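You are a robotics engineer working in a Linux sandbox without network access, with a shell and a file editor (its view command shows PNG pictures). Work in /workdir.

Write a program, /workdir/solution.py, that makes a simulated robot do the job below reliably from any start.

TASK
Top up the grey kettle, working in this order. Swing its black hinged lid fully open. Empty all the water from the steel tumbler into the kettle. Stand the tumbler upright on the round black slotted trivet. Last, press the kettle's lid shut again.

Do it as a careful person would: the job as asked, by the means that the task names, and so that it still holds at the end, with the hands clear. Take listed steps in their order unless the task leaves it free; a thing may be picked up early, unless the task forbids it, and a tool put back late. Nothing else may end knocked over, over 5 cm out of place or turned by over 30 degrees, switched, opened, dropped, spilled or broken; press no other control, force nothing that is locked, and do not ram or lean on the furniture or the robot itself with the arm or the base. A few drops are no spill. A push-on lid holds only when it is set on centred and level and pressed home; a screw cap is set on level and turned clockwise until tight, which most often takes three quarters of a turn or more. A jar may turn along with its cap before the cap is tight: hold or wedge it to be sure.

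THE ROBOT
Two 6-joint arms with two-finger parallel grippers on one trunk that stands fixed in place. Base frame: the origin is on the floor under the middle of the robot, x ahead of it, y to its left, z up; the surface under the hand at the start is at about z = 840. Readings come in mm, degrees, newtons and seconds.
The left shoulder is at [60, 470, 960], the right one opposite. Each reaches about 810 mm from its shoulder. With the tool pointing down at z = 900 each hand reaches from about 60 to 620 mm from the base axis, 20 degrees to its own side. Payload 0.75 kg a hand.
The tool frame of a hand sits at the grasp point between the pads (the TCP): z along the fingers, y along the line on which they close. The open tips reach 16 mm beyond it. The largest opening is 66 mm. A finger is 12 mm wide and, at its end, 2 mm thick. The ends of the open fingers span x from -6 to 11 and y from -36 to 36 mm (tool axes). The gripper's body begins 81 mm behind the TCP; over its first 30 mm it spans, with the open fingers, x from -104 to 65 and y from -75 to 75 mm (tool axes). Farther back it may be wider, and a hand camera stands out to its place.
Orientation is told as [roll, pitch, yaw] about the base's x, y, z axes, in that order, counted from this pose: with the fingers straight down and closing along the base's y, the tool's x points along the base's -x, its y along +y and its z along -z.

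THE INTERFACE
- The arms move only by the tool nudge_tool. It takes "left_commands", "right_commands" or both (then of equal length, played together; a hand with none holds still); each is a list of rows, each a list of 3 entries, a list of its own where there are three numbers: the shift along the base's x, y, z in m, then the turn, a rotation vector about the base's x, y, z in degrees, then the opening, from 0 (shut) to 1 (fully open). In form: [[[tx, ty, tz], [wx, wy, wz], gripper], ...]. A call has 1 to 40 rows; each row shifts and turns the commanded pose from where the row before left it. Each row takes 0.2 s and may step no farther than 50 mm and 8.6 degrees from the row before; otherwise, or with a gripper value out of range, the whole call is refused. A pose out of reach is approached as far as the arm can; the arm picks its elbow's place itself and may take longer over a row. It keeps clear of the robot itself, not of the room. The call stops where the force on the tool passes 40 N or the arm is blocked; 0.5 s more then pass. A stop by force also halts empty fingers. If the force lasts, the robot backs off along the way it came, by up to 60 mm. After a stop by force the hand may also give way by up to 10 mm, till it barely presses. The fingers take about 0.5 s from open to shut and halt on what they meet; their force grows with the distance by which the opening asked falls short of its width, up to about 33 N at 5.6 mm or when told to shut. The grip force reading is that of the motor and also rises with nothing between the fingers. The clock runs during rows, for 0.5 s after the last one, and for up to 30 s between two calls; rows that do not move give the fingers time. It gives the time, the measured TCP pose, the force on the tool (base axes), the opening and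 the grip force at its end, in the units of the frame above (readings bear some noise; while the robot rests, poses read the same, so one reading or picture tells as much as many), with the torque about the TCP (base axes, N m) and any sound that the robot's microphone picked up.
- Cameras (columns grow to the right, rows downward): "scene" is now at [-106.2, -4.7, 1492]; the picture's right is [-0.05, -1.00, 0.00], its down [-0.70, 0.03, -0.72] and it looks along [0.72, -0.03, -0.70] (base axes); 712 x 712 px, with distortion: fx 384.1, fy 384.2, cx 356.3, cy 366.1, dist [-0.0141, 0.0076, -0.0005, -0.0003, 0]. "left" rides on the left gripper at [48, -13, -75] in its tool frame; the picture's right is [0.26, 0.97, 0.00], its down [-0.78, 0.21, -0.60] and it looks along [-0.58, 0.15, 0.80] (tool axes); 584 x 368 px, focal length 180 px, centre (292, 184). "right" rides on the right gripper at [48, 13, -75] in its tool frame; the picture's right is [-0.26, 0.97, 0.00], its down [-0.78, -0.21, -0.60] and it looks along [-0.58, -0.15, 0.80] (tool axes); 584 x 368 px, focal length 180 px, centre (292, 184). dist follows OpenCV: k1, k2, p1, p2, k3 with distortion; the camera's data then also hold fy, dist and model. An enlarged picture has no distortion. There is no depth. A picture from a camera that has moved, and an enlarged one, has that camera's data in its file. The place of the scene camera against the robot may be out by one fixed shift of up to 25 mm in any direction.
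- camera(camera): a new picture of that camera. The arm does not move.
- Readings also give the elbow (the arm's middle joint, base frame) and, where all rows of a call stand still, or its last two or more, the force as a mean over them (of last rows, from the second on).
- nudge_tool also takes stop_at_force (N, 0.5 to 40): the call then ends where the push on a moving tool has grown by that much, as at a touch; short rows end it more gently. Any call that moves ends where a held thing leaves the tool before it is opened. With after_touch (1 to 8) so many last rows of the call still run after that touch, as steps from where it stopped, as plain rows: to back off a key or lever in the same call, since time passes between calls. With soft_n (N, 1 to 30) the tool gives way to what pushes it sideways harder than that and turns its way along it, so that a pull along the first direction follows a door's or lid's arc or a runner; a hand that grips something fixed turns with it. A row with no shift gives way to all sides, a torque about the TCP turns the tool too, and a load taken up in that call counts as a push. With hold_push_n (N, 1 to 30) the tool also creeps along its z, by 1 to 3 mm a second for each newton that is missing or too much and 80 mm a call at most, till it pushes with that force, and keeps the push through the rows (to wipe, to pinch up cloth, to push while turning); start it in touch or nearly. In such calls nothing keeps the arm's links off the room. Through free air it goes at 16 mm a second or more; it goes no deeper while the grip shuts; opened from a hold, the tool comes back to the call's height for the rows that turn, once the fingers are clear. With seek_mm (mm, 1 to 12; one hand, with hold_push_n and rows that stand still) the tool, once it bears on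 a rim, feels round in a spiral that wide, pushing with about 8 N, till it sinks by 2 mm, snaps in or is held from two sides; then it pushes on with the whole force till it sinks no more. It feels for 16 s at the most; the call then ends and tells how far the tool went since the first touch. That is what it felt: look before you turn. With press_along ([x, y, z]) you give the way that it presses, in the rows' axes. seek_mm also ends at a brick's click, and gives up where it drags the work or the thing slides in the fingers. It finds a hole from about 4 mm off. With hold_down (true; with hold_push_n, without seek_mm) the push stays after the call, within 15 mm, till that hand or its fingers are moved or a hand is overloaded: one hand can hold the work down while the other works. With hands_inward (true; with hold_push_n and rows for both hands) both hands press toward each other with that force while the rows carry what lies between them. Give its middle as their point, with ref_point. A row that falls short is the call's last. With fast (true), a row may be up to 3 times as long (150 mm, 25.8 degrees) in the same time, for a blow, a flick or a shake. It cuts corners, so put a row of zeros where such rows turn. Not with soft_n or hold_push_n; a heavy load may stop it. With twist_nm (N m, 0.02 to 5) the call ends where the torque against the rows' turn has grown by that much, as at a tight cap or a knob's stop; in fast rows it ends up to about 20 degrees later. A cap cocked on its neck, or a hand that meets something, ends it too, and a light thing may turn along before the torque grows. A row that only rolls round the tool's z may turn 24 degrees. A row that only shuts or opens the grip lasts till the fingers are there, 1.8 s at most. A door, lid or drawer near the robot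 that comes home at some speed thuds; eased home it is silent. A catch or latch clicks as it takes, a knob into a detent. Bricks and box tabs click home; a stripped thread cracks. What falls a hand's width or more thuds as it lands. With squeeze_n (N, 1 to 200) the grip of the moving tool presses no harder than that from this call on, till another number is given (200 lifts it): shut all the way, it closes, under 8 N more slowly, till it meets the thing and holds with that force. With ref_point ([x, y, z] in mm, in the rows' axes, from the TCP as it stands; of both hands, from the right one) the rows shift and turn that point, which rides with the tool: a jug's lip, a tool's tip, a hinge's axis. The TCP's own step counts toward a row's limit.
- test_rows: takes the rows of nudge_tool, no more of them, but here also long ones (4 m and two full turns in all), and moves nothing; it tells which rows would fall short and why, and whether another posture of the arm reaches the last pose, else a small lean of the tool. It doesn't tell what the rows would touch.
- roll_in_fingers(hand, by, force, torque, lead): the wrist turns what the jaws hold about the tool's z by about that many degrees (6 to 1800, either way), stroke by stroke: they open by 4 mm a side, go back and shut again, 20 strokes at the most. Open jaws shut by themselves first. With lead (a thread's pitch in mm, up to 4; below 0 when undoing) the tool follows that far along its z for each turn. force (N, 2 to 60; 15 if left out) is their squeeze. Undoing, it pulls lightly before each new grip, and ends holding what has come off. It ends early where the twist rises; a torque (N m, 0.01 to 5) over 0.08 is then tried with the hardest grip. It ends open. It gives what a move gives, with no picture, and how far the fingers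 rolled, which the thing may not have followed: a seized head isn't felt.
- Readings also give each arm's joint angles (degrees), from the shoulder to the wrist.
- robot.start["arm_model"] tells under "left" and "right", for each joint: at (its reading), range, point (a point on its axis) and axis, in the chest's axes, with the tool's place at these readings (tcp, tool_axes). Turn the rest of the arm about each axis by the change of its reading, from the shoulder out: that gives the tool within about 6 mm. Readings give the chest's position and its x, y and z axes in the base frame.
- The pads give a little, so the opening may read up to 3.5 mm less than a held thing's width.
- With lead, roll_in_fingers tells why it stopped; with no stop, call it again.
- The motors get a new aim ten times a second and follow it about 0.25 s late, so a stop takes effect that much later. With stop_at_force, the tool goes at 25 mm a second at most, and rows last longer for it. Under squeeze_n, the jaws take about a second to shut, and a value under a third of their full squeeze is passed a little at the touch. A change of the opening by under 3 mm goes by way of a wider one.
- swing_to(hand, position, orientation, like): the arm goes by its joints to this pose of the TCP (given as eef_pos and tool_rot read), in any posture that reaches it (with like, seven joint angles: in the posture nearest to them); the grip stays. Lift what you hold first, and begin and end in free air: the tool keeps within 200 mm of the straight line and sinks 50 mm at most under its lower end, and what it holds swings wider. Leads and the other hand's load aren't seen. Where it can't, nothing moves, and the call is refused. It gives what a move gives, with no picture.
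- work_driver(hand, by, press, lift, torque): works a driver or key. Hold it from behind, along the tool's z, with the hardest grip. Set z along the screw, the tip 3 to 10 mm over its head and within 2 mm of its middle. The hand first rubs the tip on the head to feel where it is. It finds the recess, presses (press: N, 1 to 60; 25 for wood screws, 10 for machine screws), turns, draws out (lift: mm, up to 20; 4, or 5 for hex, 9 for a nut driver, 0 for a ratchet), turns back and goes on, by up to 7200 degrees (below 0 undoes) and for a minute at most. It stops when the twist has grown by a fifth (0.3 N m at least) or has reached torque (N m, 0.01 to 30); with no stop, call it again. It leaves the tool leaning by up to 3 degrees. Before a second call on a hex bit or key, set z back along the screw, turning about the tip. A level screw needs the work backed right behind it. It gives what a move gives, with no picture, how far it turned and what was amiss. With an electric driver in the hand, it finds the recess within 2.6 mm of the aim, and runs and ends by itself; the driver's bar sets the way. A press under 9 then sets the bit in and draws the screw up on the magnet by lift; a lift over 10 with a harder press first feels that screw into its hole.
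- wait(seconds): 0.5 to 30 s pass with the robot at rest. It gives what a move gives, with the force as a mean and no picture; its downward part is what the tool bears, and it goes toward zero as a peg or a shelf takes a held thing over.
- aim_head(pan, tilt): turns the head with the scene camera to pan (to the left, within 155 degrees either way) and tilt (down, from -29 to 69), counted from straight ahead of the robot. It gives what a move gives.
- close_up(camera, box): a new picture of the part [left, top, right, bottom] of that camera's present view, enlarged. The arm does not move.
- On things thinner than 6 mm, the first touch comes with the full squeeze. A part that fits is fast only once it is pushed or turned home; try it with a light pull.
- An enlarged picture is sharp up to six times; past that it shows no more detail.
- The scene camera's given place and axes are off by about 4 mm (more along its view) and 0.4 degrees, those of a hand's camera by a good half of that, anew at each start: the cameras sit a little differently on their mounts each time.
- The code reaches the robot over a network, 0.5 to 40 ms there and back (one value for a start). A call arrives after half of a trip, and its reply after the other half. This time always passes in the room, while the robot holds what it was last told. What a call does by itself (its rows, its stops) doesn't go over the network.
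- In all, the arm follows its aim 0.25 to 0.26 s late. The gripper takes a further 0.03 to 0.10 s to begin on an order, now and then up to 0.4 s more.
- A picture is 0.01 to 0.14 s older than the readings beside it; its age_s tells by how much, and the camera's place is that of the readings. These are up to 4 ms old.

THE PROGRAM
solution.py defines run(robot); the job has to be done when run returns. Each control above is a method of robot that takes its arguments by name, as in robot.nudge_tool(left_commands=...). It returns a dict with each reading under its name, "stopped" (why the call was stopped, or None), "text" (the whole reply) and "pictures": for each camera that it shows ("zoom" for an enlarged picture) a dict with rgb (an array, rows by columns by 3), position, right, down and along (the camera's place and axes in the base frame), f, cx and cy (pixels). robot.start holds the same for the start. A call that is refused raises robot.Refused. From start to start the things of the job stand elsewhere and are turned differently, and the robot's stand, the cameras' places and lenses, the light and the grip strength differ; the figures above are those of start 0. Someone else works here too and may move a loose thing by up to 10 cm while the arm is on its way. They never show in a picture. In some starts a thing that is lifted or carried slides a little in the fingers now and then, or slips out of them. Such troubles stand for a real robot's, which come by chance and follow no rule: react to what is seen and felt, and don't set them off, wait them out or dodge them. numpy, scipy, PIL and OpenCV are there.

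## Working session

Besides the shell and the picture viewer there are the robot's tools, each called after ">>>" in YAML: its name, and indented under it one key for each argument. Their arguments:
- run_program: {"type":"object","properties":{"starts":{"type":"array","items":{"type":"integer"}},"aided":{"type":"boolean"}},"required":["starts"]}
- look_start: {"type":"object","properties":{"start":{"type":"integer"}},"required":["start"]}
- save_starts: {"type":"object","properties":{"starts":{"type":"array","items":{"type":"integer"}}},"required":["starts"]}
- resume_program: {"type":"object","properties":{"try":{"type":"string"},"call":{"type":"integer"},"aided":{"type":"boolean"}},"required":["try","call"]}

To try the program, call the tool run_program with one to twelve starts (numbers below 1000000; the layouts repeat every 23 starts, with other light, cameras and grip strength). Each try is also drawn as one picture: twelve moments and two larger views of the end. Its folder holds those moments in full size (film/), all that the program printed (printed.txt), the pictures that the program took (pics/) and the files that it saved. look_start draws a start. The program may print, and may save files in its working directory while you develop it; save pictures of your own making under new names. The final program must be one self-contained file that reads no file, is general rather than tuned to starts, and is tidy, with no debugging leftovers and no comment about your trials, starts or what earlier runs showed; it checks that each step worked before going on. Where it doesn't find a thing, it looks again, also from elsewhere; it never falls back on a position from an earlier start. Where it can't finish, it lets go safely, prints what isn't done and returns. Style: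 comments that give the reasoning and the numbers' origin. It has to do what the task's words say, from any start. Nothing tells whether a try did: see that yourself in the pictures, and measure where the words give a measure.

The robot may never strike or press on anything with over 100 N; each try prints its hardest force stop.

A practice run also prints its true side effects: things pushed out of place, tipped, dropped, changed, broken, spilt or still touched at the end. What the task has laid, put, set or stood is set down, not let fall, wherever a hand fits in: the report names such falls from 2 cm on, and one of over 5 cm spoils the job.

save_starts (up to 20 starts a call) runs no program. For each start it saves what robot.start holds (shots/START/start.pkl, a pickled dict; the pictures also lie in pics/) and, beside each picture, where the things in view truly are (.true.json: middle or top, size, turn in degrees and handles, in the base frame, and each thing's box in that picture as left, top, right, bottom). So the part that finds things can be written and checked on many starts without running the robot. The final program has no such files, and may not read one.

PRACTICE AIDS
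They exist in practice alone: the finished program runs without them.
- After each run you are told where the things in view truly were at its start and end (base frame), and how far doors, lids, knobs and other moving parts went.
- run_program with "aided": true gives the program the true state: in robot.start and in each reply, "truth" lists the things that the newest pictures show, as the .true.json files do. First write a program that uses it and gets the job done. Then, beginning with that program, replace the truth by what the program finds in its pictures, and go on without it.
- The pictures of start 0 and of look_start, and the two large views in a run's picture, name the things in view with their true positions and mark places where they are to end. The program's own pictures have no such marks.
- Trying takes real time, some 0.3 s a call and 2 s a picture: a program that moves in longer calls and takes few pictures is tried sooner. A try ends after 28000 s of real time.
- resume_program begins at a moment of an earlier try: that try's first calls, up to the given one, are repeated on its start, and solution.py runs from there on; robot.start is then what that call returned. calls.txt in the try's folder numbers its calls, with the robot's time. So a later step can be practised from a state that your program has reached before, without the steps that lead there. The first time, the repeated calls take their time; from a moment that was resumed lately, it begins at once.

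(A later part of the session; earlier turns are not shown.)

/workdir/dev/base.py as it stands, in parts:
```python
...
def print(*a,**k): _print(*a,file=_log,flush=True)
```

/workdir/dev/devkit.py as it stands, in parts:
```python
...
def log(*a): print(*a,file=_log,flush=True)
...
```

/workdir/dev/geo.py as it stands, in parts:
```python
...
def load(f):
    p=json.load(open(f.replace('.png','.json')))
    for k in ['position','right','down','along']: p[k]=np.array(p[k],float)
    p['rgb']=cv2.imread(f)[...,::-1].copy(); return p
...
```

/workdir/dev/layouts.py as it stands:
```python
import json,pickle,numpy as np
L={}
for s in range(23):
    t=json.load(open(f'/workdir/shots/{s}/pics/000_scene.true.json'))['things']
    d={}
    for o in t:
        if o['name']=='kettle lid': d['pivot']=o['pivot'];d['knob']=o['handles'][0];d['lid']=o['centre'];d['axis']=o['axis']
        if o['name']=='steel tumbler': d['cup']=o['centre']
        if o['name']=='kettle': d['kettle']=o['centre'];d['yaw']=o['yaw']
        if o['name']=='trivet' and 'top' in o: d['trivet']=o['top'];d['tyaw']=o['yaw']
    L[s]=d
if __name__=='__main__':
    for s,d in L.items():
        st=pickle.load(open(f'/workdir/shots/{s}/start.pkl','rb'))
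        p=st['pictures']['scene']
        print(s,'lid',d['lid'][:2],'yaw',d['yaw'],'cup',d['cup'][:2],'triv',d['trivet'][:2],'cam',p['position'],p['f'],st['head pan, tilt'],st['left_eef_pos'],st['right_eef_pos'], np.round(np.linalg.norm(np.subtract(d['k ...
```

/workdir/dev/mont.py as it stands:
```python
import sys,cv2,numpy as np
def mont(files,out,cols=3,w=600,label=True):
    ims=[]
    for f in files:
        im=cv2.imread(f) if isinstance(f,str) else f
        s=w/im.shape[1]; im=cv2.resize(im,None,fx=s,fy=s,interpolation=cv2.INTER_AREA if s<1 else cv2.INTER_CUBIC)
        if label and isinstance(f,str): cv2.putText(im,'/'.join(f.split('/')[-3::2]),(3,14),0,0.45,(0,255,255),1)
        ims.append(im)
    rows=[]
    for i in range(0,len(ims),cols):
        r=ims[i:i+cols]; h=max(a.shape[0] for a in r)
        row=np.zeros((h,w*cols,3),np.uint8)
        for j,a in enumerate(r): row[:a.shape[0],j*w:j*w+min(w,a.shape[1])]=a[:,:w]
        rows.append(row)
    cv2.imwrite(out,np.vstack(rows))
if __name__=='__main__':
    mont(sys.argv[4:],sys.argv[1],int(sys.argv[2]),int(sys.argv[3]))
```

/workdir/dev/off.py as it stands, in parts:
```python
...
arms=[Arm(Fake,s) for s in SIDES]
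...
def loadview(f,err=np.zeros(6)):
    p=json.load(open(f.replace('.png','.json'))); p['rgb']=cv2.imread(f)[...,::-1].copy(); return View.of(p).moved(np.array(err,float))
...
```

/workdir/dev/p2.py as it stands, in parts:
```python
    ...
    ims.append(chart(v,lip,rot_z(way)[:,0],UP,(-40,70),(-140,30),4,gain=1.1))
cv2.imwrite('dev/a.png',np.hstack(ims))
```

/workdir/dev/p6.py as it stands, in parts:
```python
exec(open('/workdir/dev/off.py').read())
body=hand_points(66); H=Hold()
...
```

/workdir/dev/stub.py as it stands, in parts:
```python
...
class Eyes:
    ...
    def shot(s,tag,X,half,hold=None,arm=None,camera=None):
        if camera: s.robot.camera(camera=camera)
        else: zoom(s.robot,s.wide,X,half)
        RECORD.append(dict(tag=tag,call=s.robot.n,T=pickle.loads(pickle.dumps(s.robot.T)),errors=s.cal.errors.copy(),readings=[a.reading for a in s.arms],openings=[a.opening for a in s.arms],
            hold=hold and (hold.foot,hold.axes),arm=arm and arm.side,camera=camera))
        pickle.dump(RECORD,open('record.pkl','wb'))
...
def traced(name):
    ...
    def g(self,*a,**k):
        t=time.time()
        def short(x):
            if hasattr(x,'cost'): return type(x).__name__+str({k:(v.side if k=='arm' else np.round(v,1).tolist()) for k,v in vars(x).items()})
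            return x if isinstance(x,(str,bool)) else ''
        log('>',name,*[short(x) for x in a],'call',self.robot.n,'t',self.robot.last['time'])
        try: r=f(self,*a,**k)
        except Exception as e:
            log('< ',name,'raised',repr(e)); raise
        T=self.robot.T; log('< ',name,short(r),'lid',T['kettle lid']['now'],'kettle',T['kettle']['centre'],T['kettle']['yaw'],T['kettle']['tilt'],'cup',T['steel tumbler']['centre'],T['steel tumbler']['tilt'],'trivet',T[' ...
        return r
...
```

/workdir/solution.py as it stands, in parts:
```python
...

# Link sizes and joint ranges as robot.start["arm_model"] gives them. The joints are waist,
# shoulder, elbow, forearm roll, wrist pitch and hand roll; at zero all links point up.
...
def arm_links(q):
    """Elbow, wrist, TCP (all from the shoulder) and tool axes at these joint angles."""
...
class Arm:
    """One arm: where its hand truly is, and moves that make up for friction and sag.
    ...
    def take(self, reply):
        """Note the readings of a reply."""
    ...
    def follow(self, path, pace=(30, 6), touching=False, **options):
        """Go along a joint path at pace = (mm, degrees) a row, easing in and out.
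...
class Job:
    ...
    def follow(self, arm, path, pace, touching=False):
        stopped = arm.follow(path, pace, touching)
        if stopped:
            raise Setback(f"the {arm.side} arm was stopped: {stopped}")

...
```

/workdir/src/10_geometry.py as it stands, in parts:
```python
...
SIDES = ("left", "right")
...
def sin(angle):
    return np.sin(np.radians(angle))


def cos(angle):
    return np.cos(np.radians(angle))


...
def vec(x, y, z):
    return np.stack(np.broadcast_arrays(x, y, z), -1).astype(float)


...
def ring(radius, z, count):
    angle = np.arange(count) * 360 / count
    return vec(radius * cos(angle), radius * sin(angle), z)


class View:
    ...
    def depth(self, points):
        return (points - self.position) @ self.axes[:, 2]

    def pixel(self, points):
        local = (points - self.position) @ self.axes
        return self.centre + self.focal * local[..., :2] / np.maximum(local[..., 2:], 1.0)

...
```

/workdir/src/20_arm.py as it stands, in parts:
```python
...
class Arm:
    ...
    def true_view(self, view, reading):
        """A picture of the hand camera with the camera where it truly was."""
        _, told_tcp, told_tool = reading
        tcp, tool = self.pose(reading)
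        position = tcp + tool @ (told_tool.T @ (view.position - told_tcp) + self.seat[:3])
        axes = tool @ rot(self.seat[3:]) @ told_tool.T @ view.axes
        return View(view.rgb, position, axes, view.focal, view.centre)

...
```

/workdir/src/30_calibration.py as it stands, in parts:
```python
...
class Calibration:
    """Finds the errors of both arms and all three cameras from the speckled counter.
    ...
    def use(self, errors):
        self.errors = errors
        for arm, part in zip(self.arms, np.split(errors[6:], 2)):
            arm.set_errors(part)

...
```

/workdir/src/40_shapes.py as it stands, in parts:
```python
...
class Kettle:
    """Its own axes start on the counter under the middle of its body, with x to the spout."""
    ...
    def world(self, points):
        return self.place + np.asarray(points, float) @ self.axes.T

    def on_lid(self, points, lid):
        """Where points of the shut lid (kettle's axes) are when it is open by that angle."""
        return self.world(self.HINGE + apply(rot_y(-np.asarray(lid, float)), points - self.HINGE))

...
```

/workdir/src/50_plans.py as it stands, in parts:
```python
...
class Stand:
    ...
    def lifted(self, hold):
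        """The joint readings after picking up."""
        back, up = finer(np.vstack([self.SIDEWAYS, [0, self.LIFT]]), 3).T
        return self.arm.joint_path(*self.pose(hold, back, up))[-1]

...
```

```bash
cd /workdir; du -sh runs; df -h . | tail -1; for s in 9 10 11; do echo == $s; grep -v "^<  fetch\|^> fetch\|calibrate" runs/017_start$s/log.txt | cut -c1-230; done
```

```text
687M	runs
/dev/vda        252G  2.2G   80G   3% /
== 9
   sightings 11 misfit 0.11 [-4.65, -1.9, -16.63, 0.2, -0.29, 0.6, -2.03, -0.34, 0.16, 7.37, 4.03, -5.47, 0.54, 0.6, 0.13, -3.24, -0.51, 0.06, -2.27, -4.35, -0.03, -0.05, -0.0, 0.76, -0.25, 0.45, -0.81, 0.09, -0.29, -0.04, -0.07, 
> swing_by_knob KnobPinch{'arm': 'left', 'turn': 30.0, 'lean': -40.0, 'swivel': 0.0, 'cost': 0.3} False call 34 t 46.5
<  swing_by_knob raised Setback('the fingers missed the knob')
> swing_by_knob KnobPinch{'arm': 'left', 'turn': 30.0, 'lean': -40.0, 'swivel': 0.0, 'cost': 0.3} False call 48 t 70.5
   ! 56 nudge_tool stopped in row 15 (left hand): the held thing left the tool; the commanded pose is now the measured one click [-10.4, 4.3, -6.6] [-1.2, 0.1, -1.4]
   ! off the path left q [-17.4   9.1  91.9 -76.7  46.7  76.2] meant [  -8.5   17.8  109.1 -133.3   80.2  108.8] tcp error [ -0.6 -62.6 -17.7] call 56
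   ! off the path left q [ -9.4   2.2  97.3 -81.   54.3  80.3] meant [ -9.2   3.1  98.3 -81.1  54.7  80.7] tcp error [-0.6 -1.3 14.1] call 58
<  swing_by_knob raised Setback('the left arm was stopped: stopped in row 15 (left hand): the held thing left the tool; the commanded pose is now the measured one')
> swing_by_knob KnobPinch{'arm': 'left', 'turn': 30.0, 'lean': -40.0, 'swivel': 0.0, 'cost': 0.3} False call 62 t 95.6
   ! 71 nudge_tool stopped in row 31 (left hand): the held thing left the tool; the commanded pose is now the measured one click [-3.4, 1.3, -3.0] [-0.2, -0.6, -1.0]
   ! off the path left q [  -1.1   14.8  115.8 -128.    85.8  110.8] meant [  -0.9   16.6  116.4 -128.1   85.9  111.6] tcp error [-3.5 -1.2 16.3] call 73
<  swing_by_knob raised Setback('the left arm was stopped: stopped in row 31 (left hand): the held thing left the tool; the commanded pose is now the measured one')
> swing_by_knob KnobPinch{'arm': 'left', 'turn': 210.0, 'lean': 30.0, 'swivel': 0.0, 'cost': 0.3} False call 77 t 126.2
   ! 94 nudge_tool stopped in row 20 (left hand): the held thing left the tool; the commanded pose is now the measured one None [-7.0, 2.4, -2.9] [0.4, 0.5, 0.5]
   ! off the path left q [ -14.8    9.3   92.6  -82.7   51.  -104. ] meant [  -8.1   15.7  106.9 -124.2   74.1  -75.3] tcp error [  0.9 -42.7  -3.7] call 94
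   ! 95 nudge_tool None click [3.3, -0.1, 2.1] [-0.8, -0.2, 0.4]
   ! off the path left q [ -5.4   3.4  99.3 -87.3  59.7 -98.4] meant [ -5.1   4.2 100.1 -87.6  60.3 -97.8] tcp error [-0.2 -1.3 10.2] call 96
<  swing_by_knob raised Setback('the left arm was stopped: stopped in row 20 (left hand): the held thing left the tool; the commanded pose is now the measured one')
> swing_by_knob KnobPinch{'arm': 'left', 'turn': 210.0, 'lean': 30.0, 'swivel': 0.0, 'cost': 0.4} False call 100 t 163.5
   ! 115 nudge_tool stopped in row 24 (left hand): the held thing left the tool; the commanded pose is now the measured one click [-6.5, 1.9, -6.1] [-1.3, 0.3, 1.2]
   ! off the path left q [-11.5   9.3  99.4 -97.4  54.7 -92.5] meant [  -7.1   14.6  108.6 -124.8   73.9  -75.1] tcp error [  1.1 -34.7  -7.3] call 115
   ! off the path left q [ -4.2   3.2 102.  -93.2  61.2 -94.1] meant [ -4.    4.1 103.2 -93.1  61.1 -93.6] tcp error [-1.6 -1.8 15.2] call 117
<  swing_by_knob raised Setback('the left arm was stopped: stopped in row 24 (left hand): the held thing left the tool; the commanded pose is now the measured one')
== 10
   sightings 12 misfit 0.06 [6.53, -0.52, -16.74, 0.15, 0.17, 0.78, 0.81, 0.2, 0.47, -0.7, 0.5, 0.93, -0.08, -0.32, 0.16, -0.81, 0.9, -0.15, -1.95, -0.04, -0.12, 0.34, 0.02, 0.71, -0.15, 0.07, -0.26, -1.26, 1.23, -0.01, 0.14, -0.2
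> swing_by_knob KnobPinch{'arm': 'left', 'turn': 260.0, 'lean': 70.0, 'swivel': 0.0, 'cost': 3.4} False call 34 t 47.9
<  swing_by_knob  lid 82.0 kettle [583.0, 110.0, 938.0] 25.0 0 cup [295.0, -199.0, 888.0] 0 trivet [457.0, -210.0, 858.0] real 24.1
> empty_tumbler call 51 t 86.4
> pick_up Stand{'arm': 'left', 'place': [295.0, -199.0, 840.0], 'heading': -70.6, 'cost': 0.0} call 51 t 86.4
   in hand: off [ 0.2 -2.5  3.8] tilt 0.4 1 open 53.3 q [-71.5  46.2  62.7   3.3   7.7  -3.9]
<  pick_up  lid 82.0 kettle [583.0, 110.0, 938.0] 25.0 0 cup [293.0, -202.0, 954.0] 1 trivet [457.0, -210.0, 858.0] real 33.2
   in hand: off [ 2.1 -0.6  3.4] tilt 0.6 1 open 53.3 q [-37.1   9.2  94.  -48.4  24.1  55.4]
   in hand: off [ 2.1 -1.3  2.1] tilt 45.2 46 open 53.3 q [-33.3  20.1  81.1 -73.2  43.3  36.7]
   in hand: off [2.  1.  1.9] tilt 108.2 109 open 52.6 q [ -28.8   23.    69.9 -101.5   55.9   -7.7]
<  empty_tumbler  lid 81.9 kettle [583.0, 110.0, 938.0] 25.0 0 cup [469.0, 93.0, 1115.0] 1 trivet [457.0, -210.0, 858.0] real 238.2
> pass_over  call 83 t 139.3
> put_down Stand{'arm': 'left', 'place': [280.0, -40.0, 840.0], 'heading': -66.6, 'cost': 0.0} call 83 t 139.3
   in hand: off [ 0.  -1.1  3.5] tilt 1.0 2 open 52.6 q [-67.5  20.9 110.6  -1.4 -13.6   1.1]
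> lower   call 86 t 143.3
<  lower True lid 81.9 kettle [583.0, 110.0, 938.0] 25.0 0 cup [279.0, -41.0, 888.0] 0 trivet [457.0, -210.0, 858.0] real 8.8
<  put_down  lid 81.9 kettle [583.0, 110.0, 938.0] 25.0 0 cup [279.0, -41.0, 888.0] 0 trivet [457.0, -210.0, 858.0] real 25.0
<  pass_over  lid 81.9 kettle [583.0, 110.0, 938.0] 25.0 0 cup [279.0, -41.0, 888.0] 0 trivet [457.0, -210.0, 858.0] real 34.9
> pick_up Stand{'arm': 'right', 'place': [279.0, -41.0, 840.0], 'heading': 62.9, 'cost': 0.0} call 99 t 164.2
   in hand: off [ 0.5 -2.2  1.2] tilt 0.5 1 open 54.5 q [ 62.2  10.6 127.9   0.8 -19.6  -2.2]
<  pick_up  lid 81.9 kettle [583.0, 110.0, 938.0] 25.0 0 cup [282.0, -41.0, 946.0] 1 trivet [457.0, -210.0, 858.0] real 28.2
> put_down Stand{'arm': 'right', 'place': [457.0, -210.0, 858.0], 'heading': 33.1, 'cost': 0.0} call 113 t 185.1
   in hand: off [-0.4 -3.5  2. ] tilt 0.3 0 open 54.5 q [ 32.3   6.3 128.6  -1.3 -15.6   0.2]
> lower   call 118 t 188.1
<  lower True lid 81.9 kettle [583.0, 110.0, 938.0] 25.0 0 cup [460.0, -213.0, 906.0] 0 trivet [457.0, -210.0, 858.0] real 13.1
<  put_down  lid 81.9 kettle [583.0, 110.0, 938.0] 25.0 0 cup [461.0, -213.0, 906.0] 0 trivet [457.0, -210.0, 858.0] real 27.2
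> shut_lid call 134 t 212.4
> swing_by_knob KnobPinch{'arm': 'left', 'turn': 260.0, 'lean': 70.0, 'swivel': 0.0, 'cost': 3.4} True call 134 t 212.4
   ! off the path left q [-12.5  17.6  70.6  35.1   1.4  23.9] meant [ -9.   44.2  54.9  82.2 -80.   21.1] tcp error [ 79.2 148.4 128.7] call 135
<  swing_by_knob raised Setback('the fingers missed the knob')
<  shut_lid raised Setback('the fingers missed the knob')
> shut_lid call 156 t 253.2
> swing_by_knob KnobPinch{'arm': 'left', 'turn': 260.0, 'lean': 70.0, 'swivel': 0.0, 'cost': 3.4} True call 156 t 253.2
   ! 165 nudge_tool None click [18.6, -8.3, -2.1] [1.8, 0.5, 0.8]
<  swing_by_knob  lid -0.0 kettle [580.0, 109.0, 938.0] 23.0 0 cup [461.0, -213.0, 906.0] 0 trivet [457.0, -210.0, 858.0] real 20.2
> lower   call 174 t 294.4
<  lower True lid -0.0 kettle [580.0, 109.0, 938.0] 23.0 0 cup [461.0, -213.0, 906.0] 0 trivet [457.0, -210.0, 858.0] real 10.0
<  shut_lid  lid -0.0 kettle [580.0, 109.0, 938.0] 23.0 0 cup [461.0, -213.0, 906.0] 0 trivet [457.0, -210.0, 858.0] real 52.3
== 11
   sightings 12 misfit 0.09 [-2.5, 0.66, -9.61, -0.02, -0.24, 0.99, 1.29, -0.08, 0.24, -1.69, 0.55, -0.73, -0.34, 0.15, 0.26, 0.77, 1.07, -0.03, 0.16, 4.11, 0.22, 0.06, -0.01, 1.71, 0.67, -0.7, -2.46, -1.82, 1.23, -0.0, -0.21, -0.
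> swing_by_edge FingerLift{'arm': 'left', 'side': 1.0, 'turn': 0.0, 'swerve': 0.0, 'cost': 4.0} False call 34 t 46.4
   ! off the path left q [-36.6   2.4  98.4  27.4  37.2  55.6] meant [-36.7   0.9  98.4  27.5  36.7  55.9] tcp error [  1.8   0.7 -13.9] call 49
   ! off the path left q [-38.    0.  105.9  47.9  27.1  36.3] meant [-38.   -2.1 105.   48.3  25.8  36.4] tcp error [  0.2   2.2 -28. ] call 50
   ! off the path left q [-38.   -0.1 106.6  58.4  24.6  27. ] meant [-38.1  -2.4 105.6  59.1  23.2  26.4] tcp error [  1.6   2.8 -31.2] call 51
   ! off the path left q [-37.8   0.9 104.5  60.9  24.1  24.9] meant [-37.7  -1.8 103.2  62.2  22.5  24.2] tcp error [  2.1   1.8 -38.1] call 52
   ! off the path left q [-37.4   2.1 102.7  69.1  22.6  17.7] meant [-37.2  -0.4 101.4  70.7  20.9  16.7] tcp error [  2.6   1.7 -37.7] call 53
   ! off the path left q [-36.4   5.1  98.8  73.8  21.2  14.1] meant [-36.2   2.7  97.4  76.2  19.5  12.2] tcp error [  2.7   1.5 -38.2] call 54
   ! off the path left q [-36.1   6.   97.4  72.6  21.   15.5] meant [-35.9   3.6  96.   74.7  19.4  13.9] tcp error [  3.1   1.4 -38.3] call 55
   ! off the path left q [-35.9   6.7  96.4  71.6  21.   16.5] meant [-35.7   4.3  94.9  73.6  19.3  15. ] tcp error [  2.5   0.9 -38.5] call 56
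   ! off the path left q [-39.2  -2.5 109.2  82.5  23.1   4.2] meant [-39.   -5.  107.6  83.5  21.7   3.8] tcp error [  2.8   1.3 -36.2] call 57
<  swing_by_edge  lid 75.0 kettle [552.0, 215.0, 938.0] -15.0 0 cup [268.0, 110.0, 888.0] 0 trivet [460.0, -130.0, 858.0] real 38.9
> swing_by_edge FingerLift{'arm': 'left', 'side': 1.0, 'turn': 0.0, 'swerve': 0.0, 'cost': 4.0} False call 64 t 91.4
   ! off the path left q [-37.    1.1  99.   26.2  38.4  57. ] meant [-36.6   1.1  98.2  27.4  36.7  56.1] tcp error [ -7.6   1.4 -10.9] call 82
   ! off the path left q [-38.1  -1.3 106.2  44.5  27.7  40.2] meant [-37.9  -2.  104.8  48.1  25.8  36.6] tcp error [ -7.2   3.2 -24. ] call 83
   ! off the path left q [-38.3  -1.5 106.8  54.4  25.   31. ] meant [-38.   -2.3 105.4  59.   23.1  26.6] tcp error [ -6.6   2.4 -25.4] call 84
   ! off the path left q [-38.   -1.  104.7  58.3  24.2  28.1] meant [-37.6  -1.7 103.1  62.1  22.5  24.4] tcp error [ -5.8   1.9 -25.9] call 85
   ! off the path left q [-37.8   0.3 102.8  65.2  22.8  21.9] meant [-37.1  -0.3 101.2  70.6  20.8  16.9] tcp error [ -6.4   1.  -26.8] call 86
   ! off the path left q [-36.7   3.2  99.2  71.1  21.4  17.3] meant [-36.1   2.9  97.2  76.   19.5  12.4] tcp error [ -6.1   2.  -27.1] call 87
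   ! off the path left q [-36.5   4.1  97.8  69.8  21.3  18.7] meant [-35.9   3.8  95.8  74.5  19.3  14.1] tcp error [ -5.9   1.7 -27.6] call 88
   ! off the path left q [-36.3   4.8  96.8  68.9  21.3  19.8] meant [-35.6   4.5  94.7  73.4  19.3  15.2] tcp error [ -6.3   1.2 -27.7] call 89
   ! off the path left q [-39.5  -4.4 109.2  78.7  22.9   8.5] meant [-38.9  -4.8 107.4  83.4  21.6   3.9] tcp error [ -5.5   1.6 -24.4] call 90
<  swing_by_edge  lid 75.1 kettle [551.0, 214.0, 938.0] -16.0 0 cup [268.0, 110.0, 888.0] 0 trivet [460.0, -130.0, 858.0] real 42.4
> swing_by_edge FingerLift{'arm': 'left', 'side': 1.0, 'turn': 0.0, 'swerve': 0.0, 'cost': 4.0} False call 97 t 137.6
   ! off the path left q [-36.4   2.   98.8  25.9  36.5  57.6] meant [-36.3   0.8  98.5  26.   36.1  58.1] tcp error [ -0.2  -1.1 -13.2] call 112
   ! off the path left q [-37.8  -0.1 105.9  45.6  25.9  38.6] meant [-37.4  -2.3 105.2  46.4  24.7  38.8] tcp error [ -1.1  -1.5 -27.8] call 113
   ! off the path left q [-37.9  -0.5 106.8  56.8  22.7  28.4] meant [-37.5  -2.6 105.8  57.5  21.9  28.5] tcp error [ -0.6  -2.4 -28.5] call 114
   ! off the path left q [-37.7   0.2 104.6  59.4  22.2  26.7] meant [-37.2  -2.  103.5  60.8  21.2  26.2] tcp error [ -0.7  -3.3 -31.9] call 115
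   ! off the path left q [-37.3   1.5 102.8  68.2  20.8  18.7] meant [-36.7  -0.6 101.6  69.7  19.5  18.2] tcp error [ -0.1  -2.9 -32.2] call 116
   ! off the path left q [-36.4   4.5  98.7  72.3  19.6  15.5] meant [-35.8   2.6  97.6  75.4  18.2  13.3] tcp error [ -0.1  -3.1 -31.7] call 117
   ! off the path left q [-36.1   5.4  97.3  70.8  19.5  17.2] meant [-35.5   3.5  96.2  73.8  18.1  15.1] tcp error [ -0.   -3.3 -32.3] call 118
   ! off the path left q [-35.9   6.1  96.2  69.8  19.4  18.2] meant [-35.3   4.2  95.1  72.6  18.   16.3] tcp error [ -0.   -3.6 -32.5] call 119
   ! off the path left q [-39.   -3.3 109.3  82.7  21.3   3.9] meant [-38.4  -5.2 107.8  83.3  20.1   4.4] tcp error [ -0.2  -3.  -29.8] call 120
<  swing_by_edge  lid 82.0 kettle [551.0, 214.0, 938.0] -16.0 0 cup [268.0, 110.0, 888.0] 0 trivet [460.0, -130.0, 858.0] real 37.7
> empty_tumbler call 124 t 181.2
> pick_up Stand{'arm': 'left', 'place': [268.0, 110.0, 840.0], 'heading': -36.2, 'cost': 0.4} call 124 t 181.2
   in hand: off [ 0.1 -3.3  0.4] tilt 0.4 1 open 53.7 q [-76.3   5.3 136.4 -64.8 -37.8  41.2]
<  pick_up  lid 82.0 kettle [551.0, 214.0, 938.0] -16.0 0 cup [266.0, 107.0, 943.0] 1 trivet [460.0, -130.0, 858.0] real 33.8
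   in hand: off [ 1.5 -5.1  1. ] tilt 1.0 1 open 53.7 q [-33.4 -11.7 117.6 -26.2  12.4  30.9]
   in hand: off [ 1.6 -3.5 -2.5] tilt 45.1 45 open 53.7 q [-25.9   0.  104.3 -58.5  39.5  25.2]
   in hand: off [ 3.7  0.8 -2.9] tilt 107.7 108 open 53.5 q [-14.9   8.7  91.  -86.5  69.7 -13.2]
<  empty_tumbler  lid 81.9 kettle [551.0, 214.0, 938.0] -16.0 0 cup [432.0, 210.0, 1109.0] 1 trivet [460.0, -130.0, 858.0] real 200.9
> put_down Stand{'arm': 'left', 'place': [460.0, -130.0, 858.0], 'heading': -56.4, 'cost': 0.3} call 156 t 234.0
   in hand: off [ 1.2 -7.5  0.5] tilt 0.5 1 open 53.5 q [-57.8  48.5  58.    3.5  11.6  -0.9]
> lower   call 161 t 237.8
<  lower True lid 81.9 kettle [551.0, 214.0, 938.0] -16.0 0 cup [455.0, -135.0, 907.0] 1 trivet [460.0, -130.0, 858.0] real 10.2
   ! off the path left q [-57.8  29.7  86.6   7.3   0.3  -4.9] meant [-57.8  30.3  87.2   0.4  -0.    2.3] tcp error [ 1.4 -1.4 10.4] call 170
<  put_down  lid 81.9 kettle [551.0, 214.0, 938.0] -16.0 0 cup [456.0, -135.0, 906.0] 0 trivet [460.0, -130.0, 858.0] real 28.1
> shut_lid call 174 t 258.4
> swing_by_edge FingerLift{'arm': 'left', 'side': -1.0, 'turn': 0.0, 'swerve': 0.0, 'cost': 4.1} True call 174 t 258.4
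   ! 198 nudge_tool None click [-15.8, 8.6, -11.3] [0.4, -0.6, -0.4]
<  swing_by_edge  lid -0.0 kettle [551.0, 214.0, 938.0] -16.0 0 cup [456.0, -135.0, 906.0] 0 trivet [460.0, -130.0, 858.0] real 33.0
> lower   call 205 t 303.1
<  lower True lid -0.0 kettle [551.0, 214.0, 938.0] -16.0 0 cup [456.0, -135.0, 906.0] 0 trivet [460.0, -130.0, 858.0] real 7.4
<  shut_lid  lid -0.0 kettle [551.0, 214.0, 938.0] -16.0 0 cup [456.0, -135.0, 906.0] 0 trivet [460.0, -130.0, 858.0] real 58.0
```

```bash
cd /workdir && cat > dev/data.py <<'EOF'
exec(open('/workdir/dev/off.py').read())
from mont import mont
def true_kettle(T):
    l=T['kettle lid']; ax=np.array(l['axis'],float); y=T['kettle']['yaw']; h=vec(cos(y),sin(y),0); o=np.array(l['pivot'])-61.5*h
    return Kettle(o[0],o[1],y+180,l['now'])
def records(run):
    for r in pickle.load(open(run+'/record.pkl','rb')):
        r['file']=f"{run}/pics/{r['call']:03d}_{r['camera'] or 'zoom'}.png"; r['run']=run; yield r
def setup(r):
    """arms as they were, and the view with the calibrated camera"""
    cal=Calibration(arms); cal.use(r['errors'])
    for a,rd,o in zip(arms,r['readings'],r['openings']): a.reading=rd; a.q=rd[0]; a.opening=o
    if r['camera']:
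        a=arms[SIDES.index(r['camera'])]; return a.true_view(loadview(r['file']),a.reading)
    return loadview(r['file'],r['errors'][:6])
def draw(v,pts,scale=1,gain=1.6,im=None,colour=(0,255,0)):
    if im is None: im=cv2.resize(cv2.convertScaleAbs(v.rgb[...,::-1],alpha=gain),None,fx=scale,fy=scale,interpolation=cv2.INTER_CUBIC)
    for p in v.pixel(np.asarray(pts))[v.depth(np.asarray(pts))>5]*scale: cv2.circle(im,(int(np.clip(p[0],-9999,9999)),int(np.clip(p[1],-9999,9999))),1,colour,-1)
    return im
EOF
cat > dev/v1.py <<'EOF'
exec(open('/workdir/dev/data.py').read())
ims=[]
for s in (9,0,2,5,3,6):
    n=0
    for r in records(f'runs/017_start{s}'):
        if r['tag']=='follow Kettle' and r['camera'] and n<(4 if s==9 else 1):
            v=setup(r); K=true_kettle(r['T']); n+=1
            im=draw(v,np.vstack([K.world(ring(60,196,60)),K.on_lid(ring(12,0,20)+K.KNOB,K.lid),K.world(ring(79,8,60))]),2)
            cv2.putText(im,r['file'],(5,20),0,.8,(0,255,255),2); ims.append(im)
mont(ims,'dev/a.png',3,640)
EOF
python3 dev/v1.py; grep -h sightings runs/017_start*/log.txt
```

```text
   sightings 12 misfit 0.08 [2.76, -3.74, -6.28, -0.05, -0.15, -0.21, -1.32, 0.75, -0.65, 3.37, -0.92, 1.05, 0.23, -0.5, -0.09, -1.48, 0.35, 0.58, -1.21, -0.3, -0.11, -0.26, 0.01, -0.09, -0.4, 0.22, -0.7, -0.64, -2.62, 0.02, 0.27, 0.07, 1.55, -0.0, -0.88, -1.3, -1.31, -0.4, -0.05, -0.01]
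   sightings 12 misfit 0.07 [2.56, -2.2, -14.6, 0.54, -0.34, -0.29, 0.27, -0.06, -0.43, -1.56, 1.59, 1.02, -0.29, 0.38, -0.06, -0.56, 0.37, -1.58, 1.36, 0.95, 0.07, 0.01, -0.0, 0.24, -0.41, 0.08, -0.66, 1.82, -1.89, -0.0, 0.39, 0.04, 0.58, 1.11, -2.23, -0.18, 4.31, -0.04, -0.06, -0.03]
   sightings 12 misfit 0.06 [6.53, -0.52, -16.74, 0.15, 0.17, 0.78, 0.81, 0.2, 0.47, -0.7, 0.5, 0.93, -0.08, -0.32, 0.16, -0.81, 0.9, -0.15, -1.95, -0.04, -0.12, 0.34, 0.02, 0.71, -0.15, 0.07, -0.26, -1.26, 1.23, -0.01, 0.14, -0.22, 0.82, 0.28, -1.46, 0.66, -0.74, 0.04, 0.03, -0.01]
   sightings 12 misfit 0.09 [-2.5, 0.66, -9.61, -0.02, -0.24, 0.99, 1.29, -0.08, 0.24, -1.69, 0.55, -0.73, -0.34, 0.15, 0.26, 0.77, 1.07, -0.03, 0.16, 4.11, 0.22, 0.06, -0.01, 1.71, 0.67, -0.7, -2.46, -1.82, 1.23, -0.0, -0.21, -0.23, -0.78, 1.07, -0.95, 2.25, -0.27, 0.21, 0.0, -0.05]
   sightings 12 misfit 0.08 [2.67, 1.74, -10.89, -0.07, -0.16, 0.28, -0.74, 0.39, -0.53, 1.47, -0.65, -0.9, 0.09, -0.18, 0.04, -1.38, -0.43, -1.87, 1.18, 2.46, -0.13, 0.07, -0.01, 0.34, 0.02, 0.13, -1.59, -0.64, 0.05, -0.05, -0.16, -0.06, 1.35, 0.59, 3.17, 2.69, -3.39, -0.11, 0.12, -0.06]
   sightings 12 misfit 0.1 [-1.51, -2.64, -4.66, 0.25, -0.06, 0.41, 1.32, -0.01, -0.53, -3.44, 1.64, 1.39, -0.5, 0.41, 0.16, 0.91, -0.83, 2.5, -0.07, -0.11, -0.13, 0.09, 0.06, 0.86, 0.14, 0.32, -2.01, -0.51, 1.24, -0.04, -0.31, -0.14, -0.87, 0.55, 0.23, 1.03, 1.06, 0.17, -0.21, -0.02]
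   sightings 12 misfit 0.08 [0.2, -5.25, -11.78, 0.11, 0.5, 0.56, 1.07, 0.25, -0.38, -3.3, 1.24, 1.18, -0.65, 0.33, 0.17, 1.55, 1.83, 1.52, -0.36, 0.51, 0.02, 0.07, 0.02, 0.47, -0.14, 0.13, -1.11, 0.03, 0.93, -0.24, -0.01, -0.17, -1.45, 1.5, -2.45, -3.66, 1.61, -0.03, -0.14, 0.04]
   sightings 12 misfit 0.07 [-3.31, -1.79, -10.52, 0.07, 0.35, -0.36, 0.58, 0.15, -0.23, -2.31, 1.0, -1.93, -0.27, 0.18, -0.05, -0.37, 0.83, 0.23, 3.35, 0.71, 0.06, 0.04, -0.05, -0.06, -0.05, -0.03, -0.27, 1.27, -3.07, 0.04, 0.1, 0.08, 0.39, 0.31, 2.2, -1.89, 1.91, -0.03, -0.04, 0.0]
   sightings 12 misfit 0.09 [9.18, 4.27, -13.44, 0.03, 0.46, 0.47, 0.58, -0.14, 0.02, -0.68, 0.22, -0.95, 0.03, 0.02, 0.08, 0.03, -0.0, -3.34, 3.05, 2.72, -0.15, -0.09, -0.03, 0.48, -0.1, 0.35, -0.31, -1.54, -0.93, -0.06, -0.08, -0.17, -0.07, 1.84, 1.31, 0.25, 1.94, -0.02, -0.12, -0.02]
   sightings 12 misfit 0.09 [7.38, -4.26, -6.67, -0.09, -0.23, 0.14, 1.89, 0.42, -0.48, -5.55, 0.4, -1.65, -0.54, -0.04, 0.03, 2.89, 0.47, 1.48, 0.3, 0.61, -0.1, -0.18, -0.0, -0.94, 0.22, -0.17, 3.65, -1.21, -2.61, 0.36, -0.07, -0.1, -2.68, 0.6, -2.36, 0.09, 1.22, 0.09, -0.14, -0.01]
   sightings 12 misfit 0.1 [-8.05, 2.58, -4.12, -0.24, 0.16, 0.57, 0.97, 0.43, -0.12, -1.06, 0.99, 2.56, -0.11, -0.45, 0.17, 2.38, 0.14, 3.49, -0.33, -1.55, -0.19, 0.25, -0.02, -0.35, 0.13, -0.66, 3.31, -0.96, -1.22, 0.42, 0.4, -0.09, -2.48, 0.62, -0.61, 0.13, 2.53, -0.15, -0.07, -0.01]
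   sightings 11 misfit 0.11 [-4.65, -1.9, -16.63, 0.2, -0.29, 0.6, -2.03, -0.34, 0.16, 7.37, 4.03, -5.47, 0.54, 0.6, 0.13, -3.24, -0.51, 0.06, -2.27, -4.35, -0.03, -0.05, -0.0, 0.76, -0.25, 0.45, -0.81, 0.09, -0.29, -0.04, -0.07, -0.08, 3.38, 0.84, 2.1, -0.97, -1.4, 0.09, 0.05, 0.01]Traceback (most recent call last):
  File "/workdir/dev/v1.py", line 7, in <module>
    v=setup(r); K=true_kettle(r['T']); n+=1
  File "<string>", line 14, in setup
  File "<string>", line 14, in loadview
FileNotFoundError: [Errno 2] No such file or directory: 'runs/017_start9/pics/037_left.json'
```

View /workdir/dev/a.png

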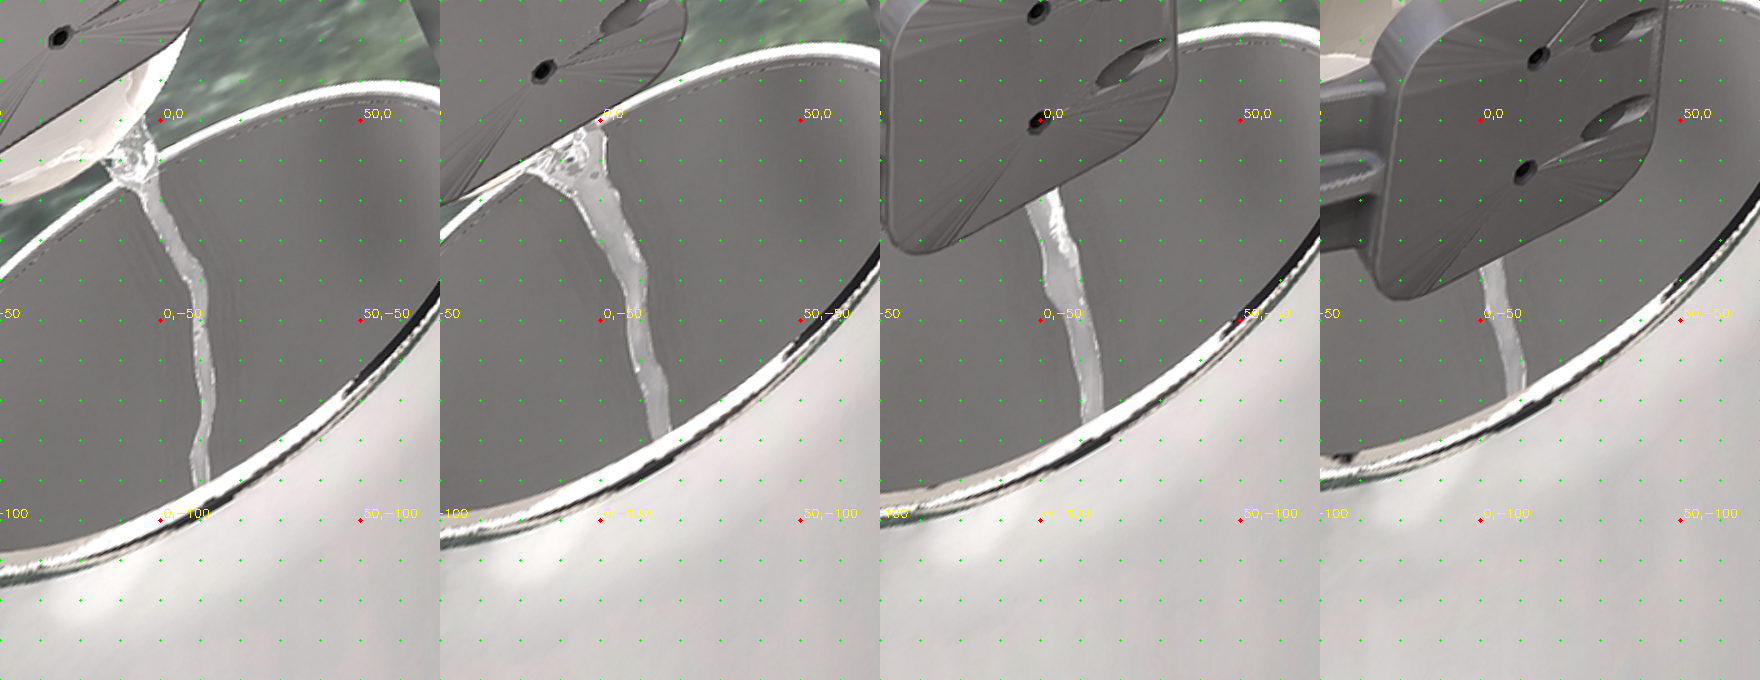

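```bash
cd /workdir && ls runs/017_start9/pics | grep png | tr '\n' ' '; python3 -c "
import pickle
print([(r['call'],r['tag'],r['camera']) for r in pickle.load(open('runs/017_start9/record.pkl','rb'))])"; ls runs/017_start0/pics | grep png | tr '\n' ' '
```

```text
000_left.png 000_right.png 000_scene.png 001_zoom.png 002_zoom.png 003_zoom.png 004_zoom.png 005_zoom.png 007_left.png 010_left.png 012_left.png 015_left.png 017_left.png 020_left.png 023_right.png 026_right.png 028_right.png 031_right.png 033_right.png 036_right.png 038_zoom.png 039_zoom.png 040_zoom.png 043_zoom.png 044_left.png 056_zoom.png 057_zoom.png 058_zoom.png 060_zoom.png 061_left.png 074_zoom.png 075_zoom.png 076_zoom.png 078_zoom.png 079_left.png 093_zoom.png 094_zoom.png 095_zoom.png 097_zoom.png 098_left.png 120_zoom.png 121_zoom.png 122_zoom.png 124_zoom.png 125_left.png 144_zoom.png 145_zoom.png 146_zoom.png [(1, 'survey', None), (2, 'find kettle', None), (3, 'find tumbler', None), (32, 'survey', None), (33, 'find kettle', None), (34, 'find tumbler', None), (36, 'follow Kettle', None), (37, 'follow Kettle', 'left'), (46, 'survey', None), (47, 'find kettle', None), (48, 'find tumbler', None), (50, 'follow Kettle', None), (51, 'follow Kettle', 'left'), (60, 'survey', None), (61, 'find kettle', None), (62, 'find tumbler', None), (64, 'follow Kettle', None), (65, 'follow Kettle', 'left'), (75, 'survey', None), (76, 'find kettle', None), (77, 'find tumbler', None), (79, 'follow Kettle', None), (80, 'follow Kettle', 'left'), (98, 'survey', None), (99, 'find kettle', None), (100, 'find tumbler', None), (102, 'follow Kettle', None), (103, 'follow Kettle', 'left'), (119, 'survey', None), (120, 'find kettle', None), (121, 'find tumbler', None)]
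000_left.png 000_right.png 000_scene.png 001_zoom.png 002_zoom.png 003_zoom.png 004_zoom.png 005_zoom.png 007_left.png 010_left.png 012_left.png 015_left.png 017_left.png 020_left.png 023_right.png 026_right.png 028_right.png 031_right.png 033_right.png 036_right.png 038_zoom.png 039_zoom.png 040_zoom.png 043_zoom.png 044_left.png 059_zoom.png 060_zoom.png 061_zoom.png 064_zoom.png 065_right.png 069_zoom.png 070_right.png 079_zoom.png 080_right.png 083_zoom.png 084_right.png 085_zoom.png 086_right.png 088_zoom.png 089_right.png 095_zoom.png 096_right.png 100_zoom.png 101_right.png 102_zoom.png 103_right.png 115_zoom.png 116_zoom.png 117_zoom.png 119_zoom.png 120_left.png 132_zoom.png 133_zoom.png 134_zoom.png 136_zoom.png 137_left.png 151_zoom.png 152_zoom.png 153_zoom.png 
```

```bash
cd /workdir && python3 - <<'EOF'
p='dev/data.py'; s=open(p).read()
s=s.replace('''    for r in pickle.load(open(run+'/record.pkl','rb')):
        r['file']=f"{run}/pics/{r['call']:03d}_{r['camera'] or 'zoom'}.png"; r['run']=run; yield r''','''    files=sorted(f for f in glob.glob(run+'/pics/*.png') if '/000_' not in f)
    kinds=[l.split()[-1] for l in open(run+'/calls.txt')]; calls=[i+1 for i,k in enumerate(kinds) if k in('camera','close_up')]
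    for r in pickle.load(open(run+'/record.pkl','rb')):
        r['file']=files[calls.index(r['call'])]; r['run']=run; yield r''')
open(p,'w').write(s)
EOF
python3 dev/v1.py
```

```text
(no output)
```

View /workdir/dev/a.png

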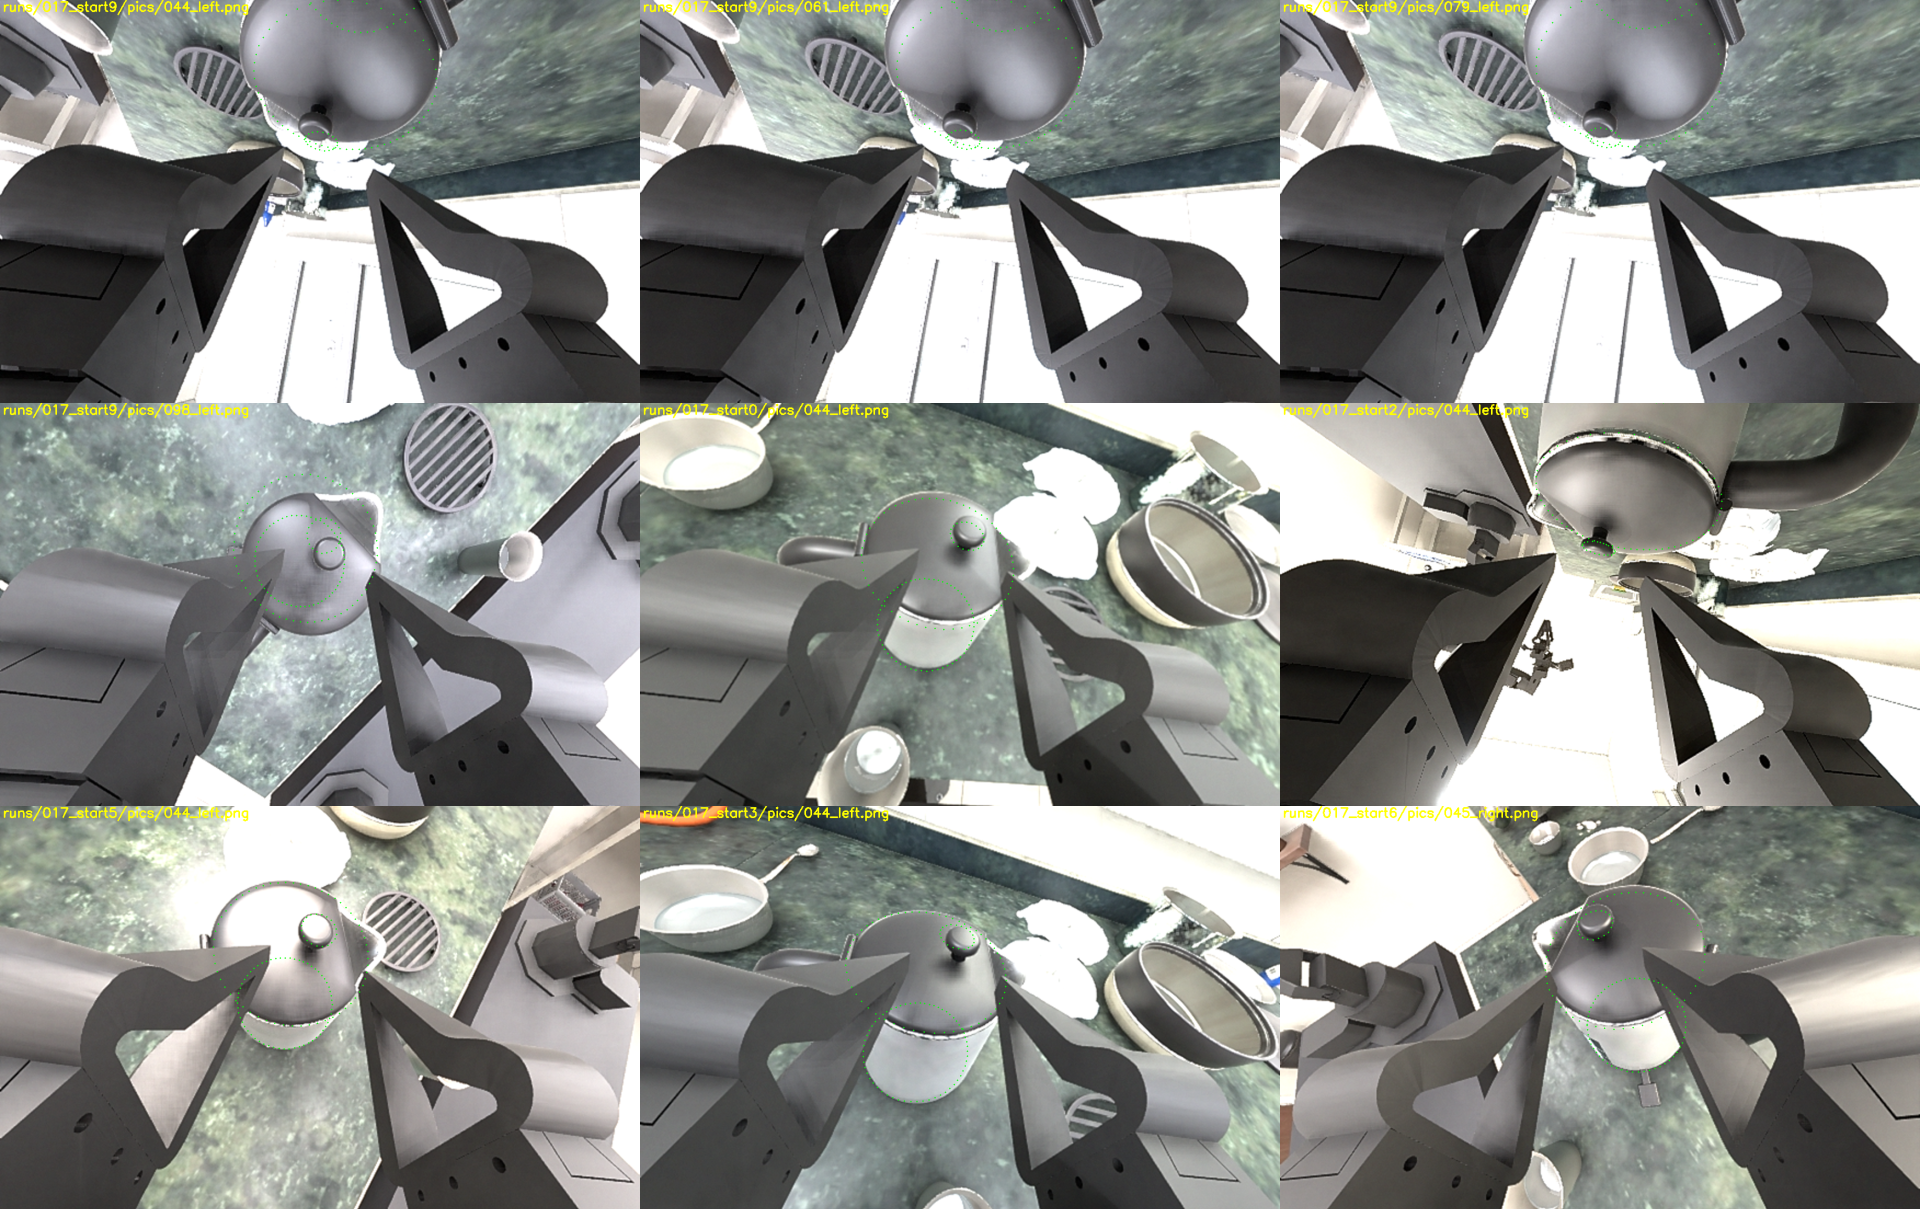

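```bash
cd /workdir && cat > dev/e9.py <<'EOF'
def run(robot):
    arm=Arm(robot,'left')
    def swing(q):
        _,_,t,R=arm_links(q); e=Rotation.from_matrix(R@np.diag([-1.0,1,-1])).as_euler('xyz',degrees=True)
        like=np.insert(q*[arm.sign,1,1,arm.sign,1,arm.sign],2,0)
        t0=arm.reply['time']
        try: r=robot.swing_to(hand=arm.side,position=(t+arm.shoulder).tolist(),orientation=e.tolist(),like=like.tolist())
        except robot.Refused as x: log('refused',x); return
        arm.take(r); arm.aim=arm.q; log('swing',q,'->',arm.q,'dt',r['time']-t0,'tcp err',arm.reading[1]-t-arm.shoulder,r['stopped'],'|',r['text'][:150].replace('\n',' '))
    a=np.array([-12,5,70,30,20,20.]); b=np.array([-10,10,65,50,-20,20.])
    arm.follow([a]); log(arm.q)
    swing(b); r=robot.nudge_tool(left_commands=[[[0,0,0],[0,0,0],1]]*3); arm.take(r); log('rest',arm.q)
    swing(a); swing(b+[0,0,0,30,-50,0]); swing(arm.home); swing(np.array([-30,0,70,-120,60,100.])); swing(np.array([-30,0,70,120,60,-100.])); swing(arm.home)
    for roll in (10,20,40,60,82):
        swing(arm.home)
        g=np.array([-9,10,55,roll,-80,21.]); st=arm.follow([g],(35,7)); log(roll,st,arm.q,arm.reply['text'][:420].replace('\n',' | '))
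    log(robot.start['arm_model']['left'])
EOF
cat src/[1-5]*.py dev/devkit.py dev/e9.py > solution.py
```

```text
(no output)
```

>>> run_program:
  starts: [10]
  aided: true

```text
start 10: the program ran to its end; ended at 84 s after 23 calls; force stops 0; side effects: none; picture: runs/018_start10/film.png
truly, at the start (base frame, mm): kettle lid middle [557.0, 99.0, 1039.0], turned to -0.0 degrees (shut 0.0, open 82.0); steel tumbler middle [295.0, -199.0, 888.0], turned 152.0 degrees; kettle middle [583.0, 110.0, 938.0], turned 25.0 degrees; trivet top [457.0, -210.0, 858.0], turned 86.0 degrees; trivet middle [457.0, -210.0, 849.0], turned 86.0 degrees; water bowl middle [620.0, 400.0, 872.0], turned -90.0 degrees; small steel bowl middle [580.0, 650.0, 858.0], turned -90.0 degrees
truly, at the end (base frame, mm): kettle lid middle [557.0, 99.0, 1039.0], turned to -0.0 degrees (shut 0.0, open 82.0); steel tumbler middle [295.0, -199.0, 888.0], turned 152.0 degrees; kettle middle [583.0, 110.0, 938.0], turned 25.0 degrees; trivet top [457.0, -210.0, 858.0], turned 86.0 degrees; trivet middle [457.0, -210.0, 849.0], turned 86.0 degrees
truly, parts that move: kettle lid turns from 0 (shut) to 82 (open) degrees: -0 at the start, -0 to -0 on the way, -0 at the end
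```

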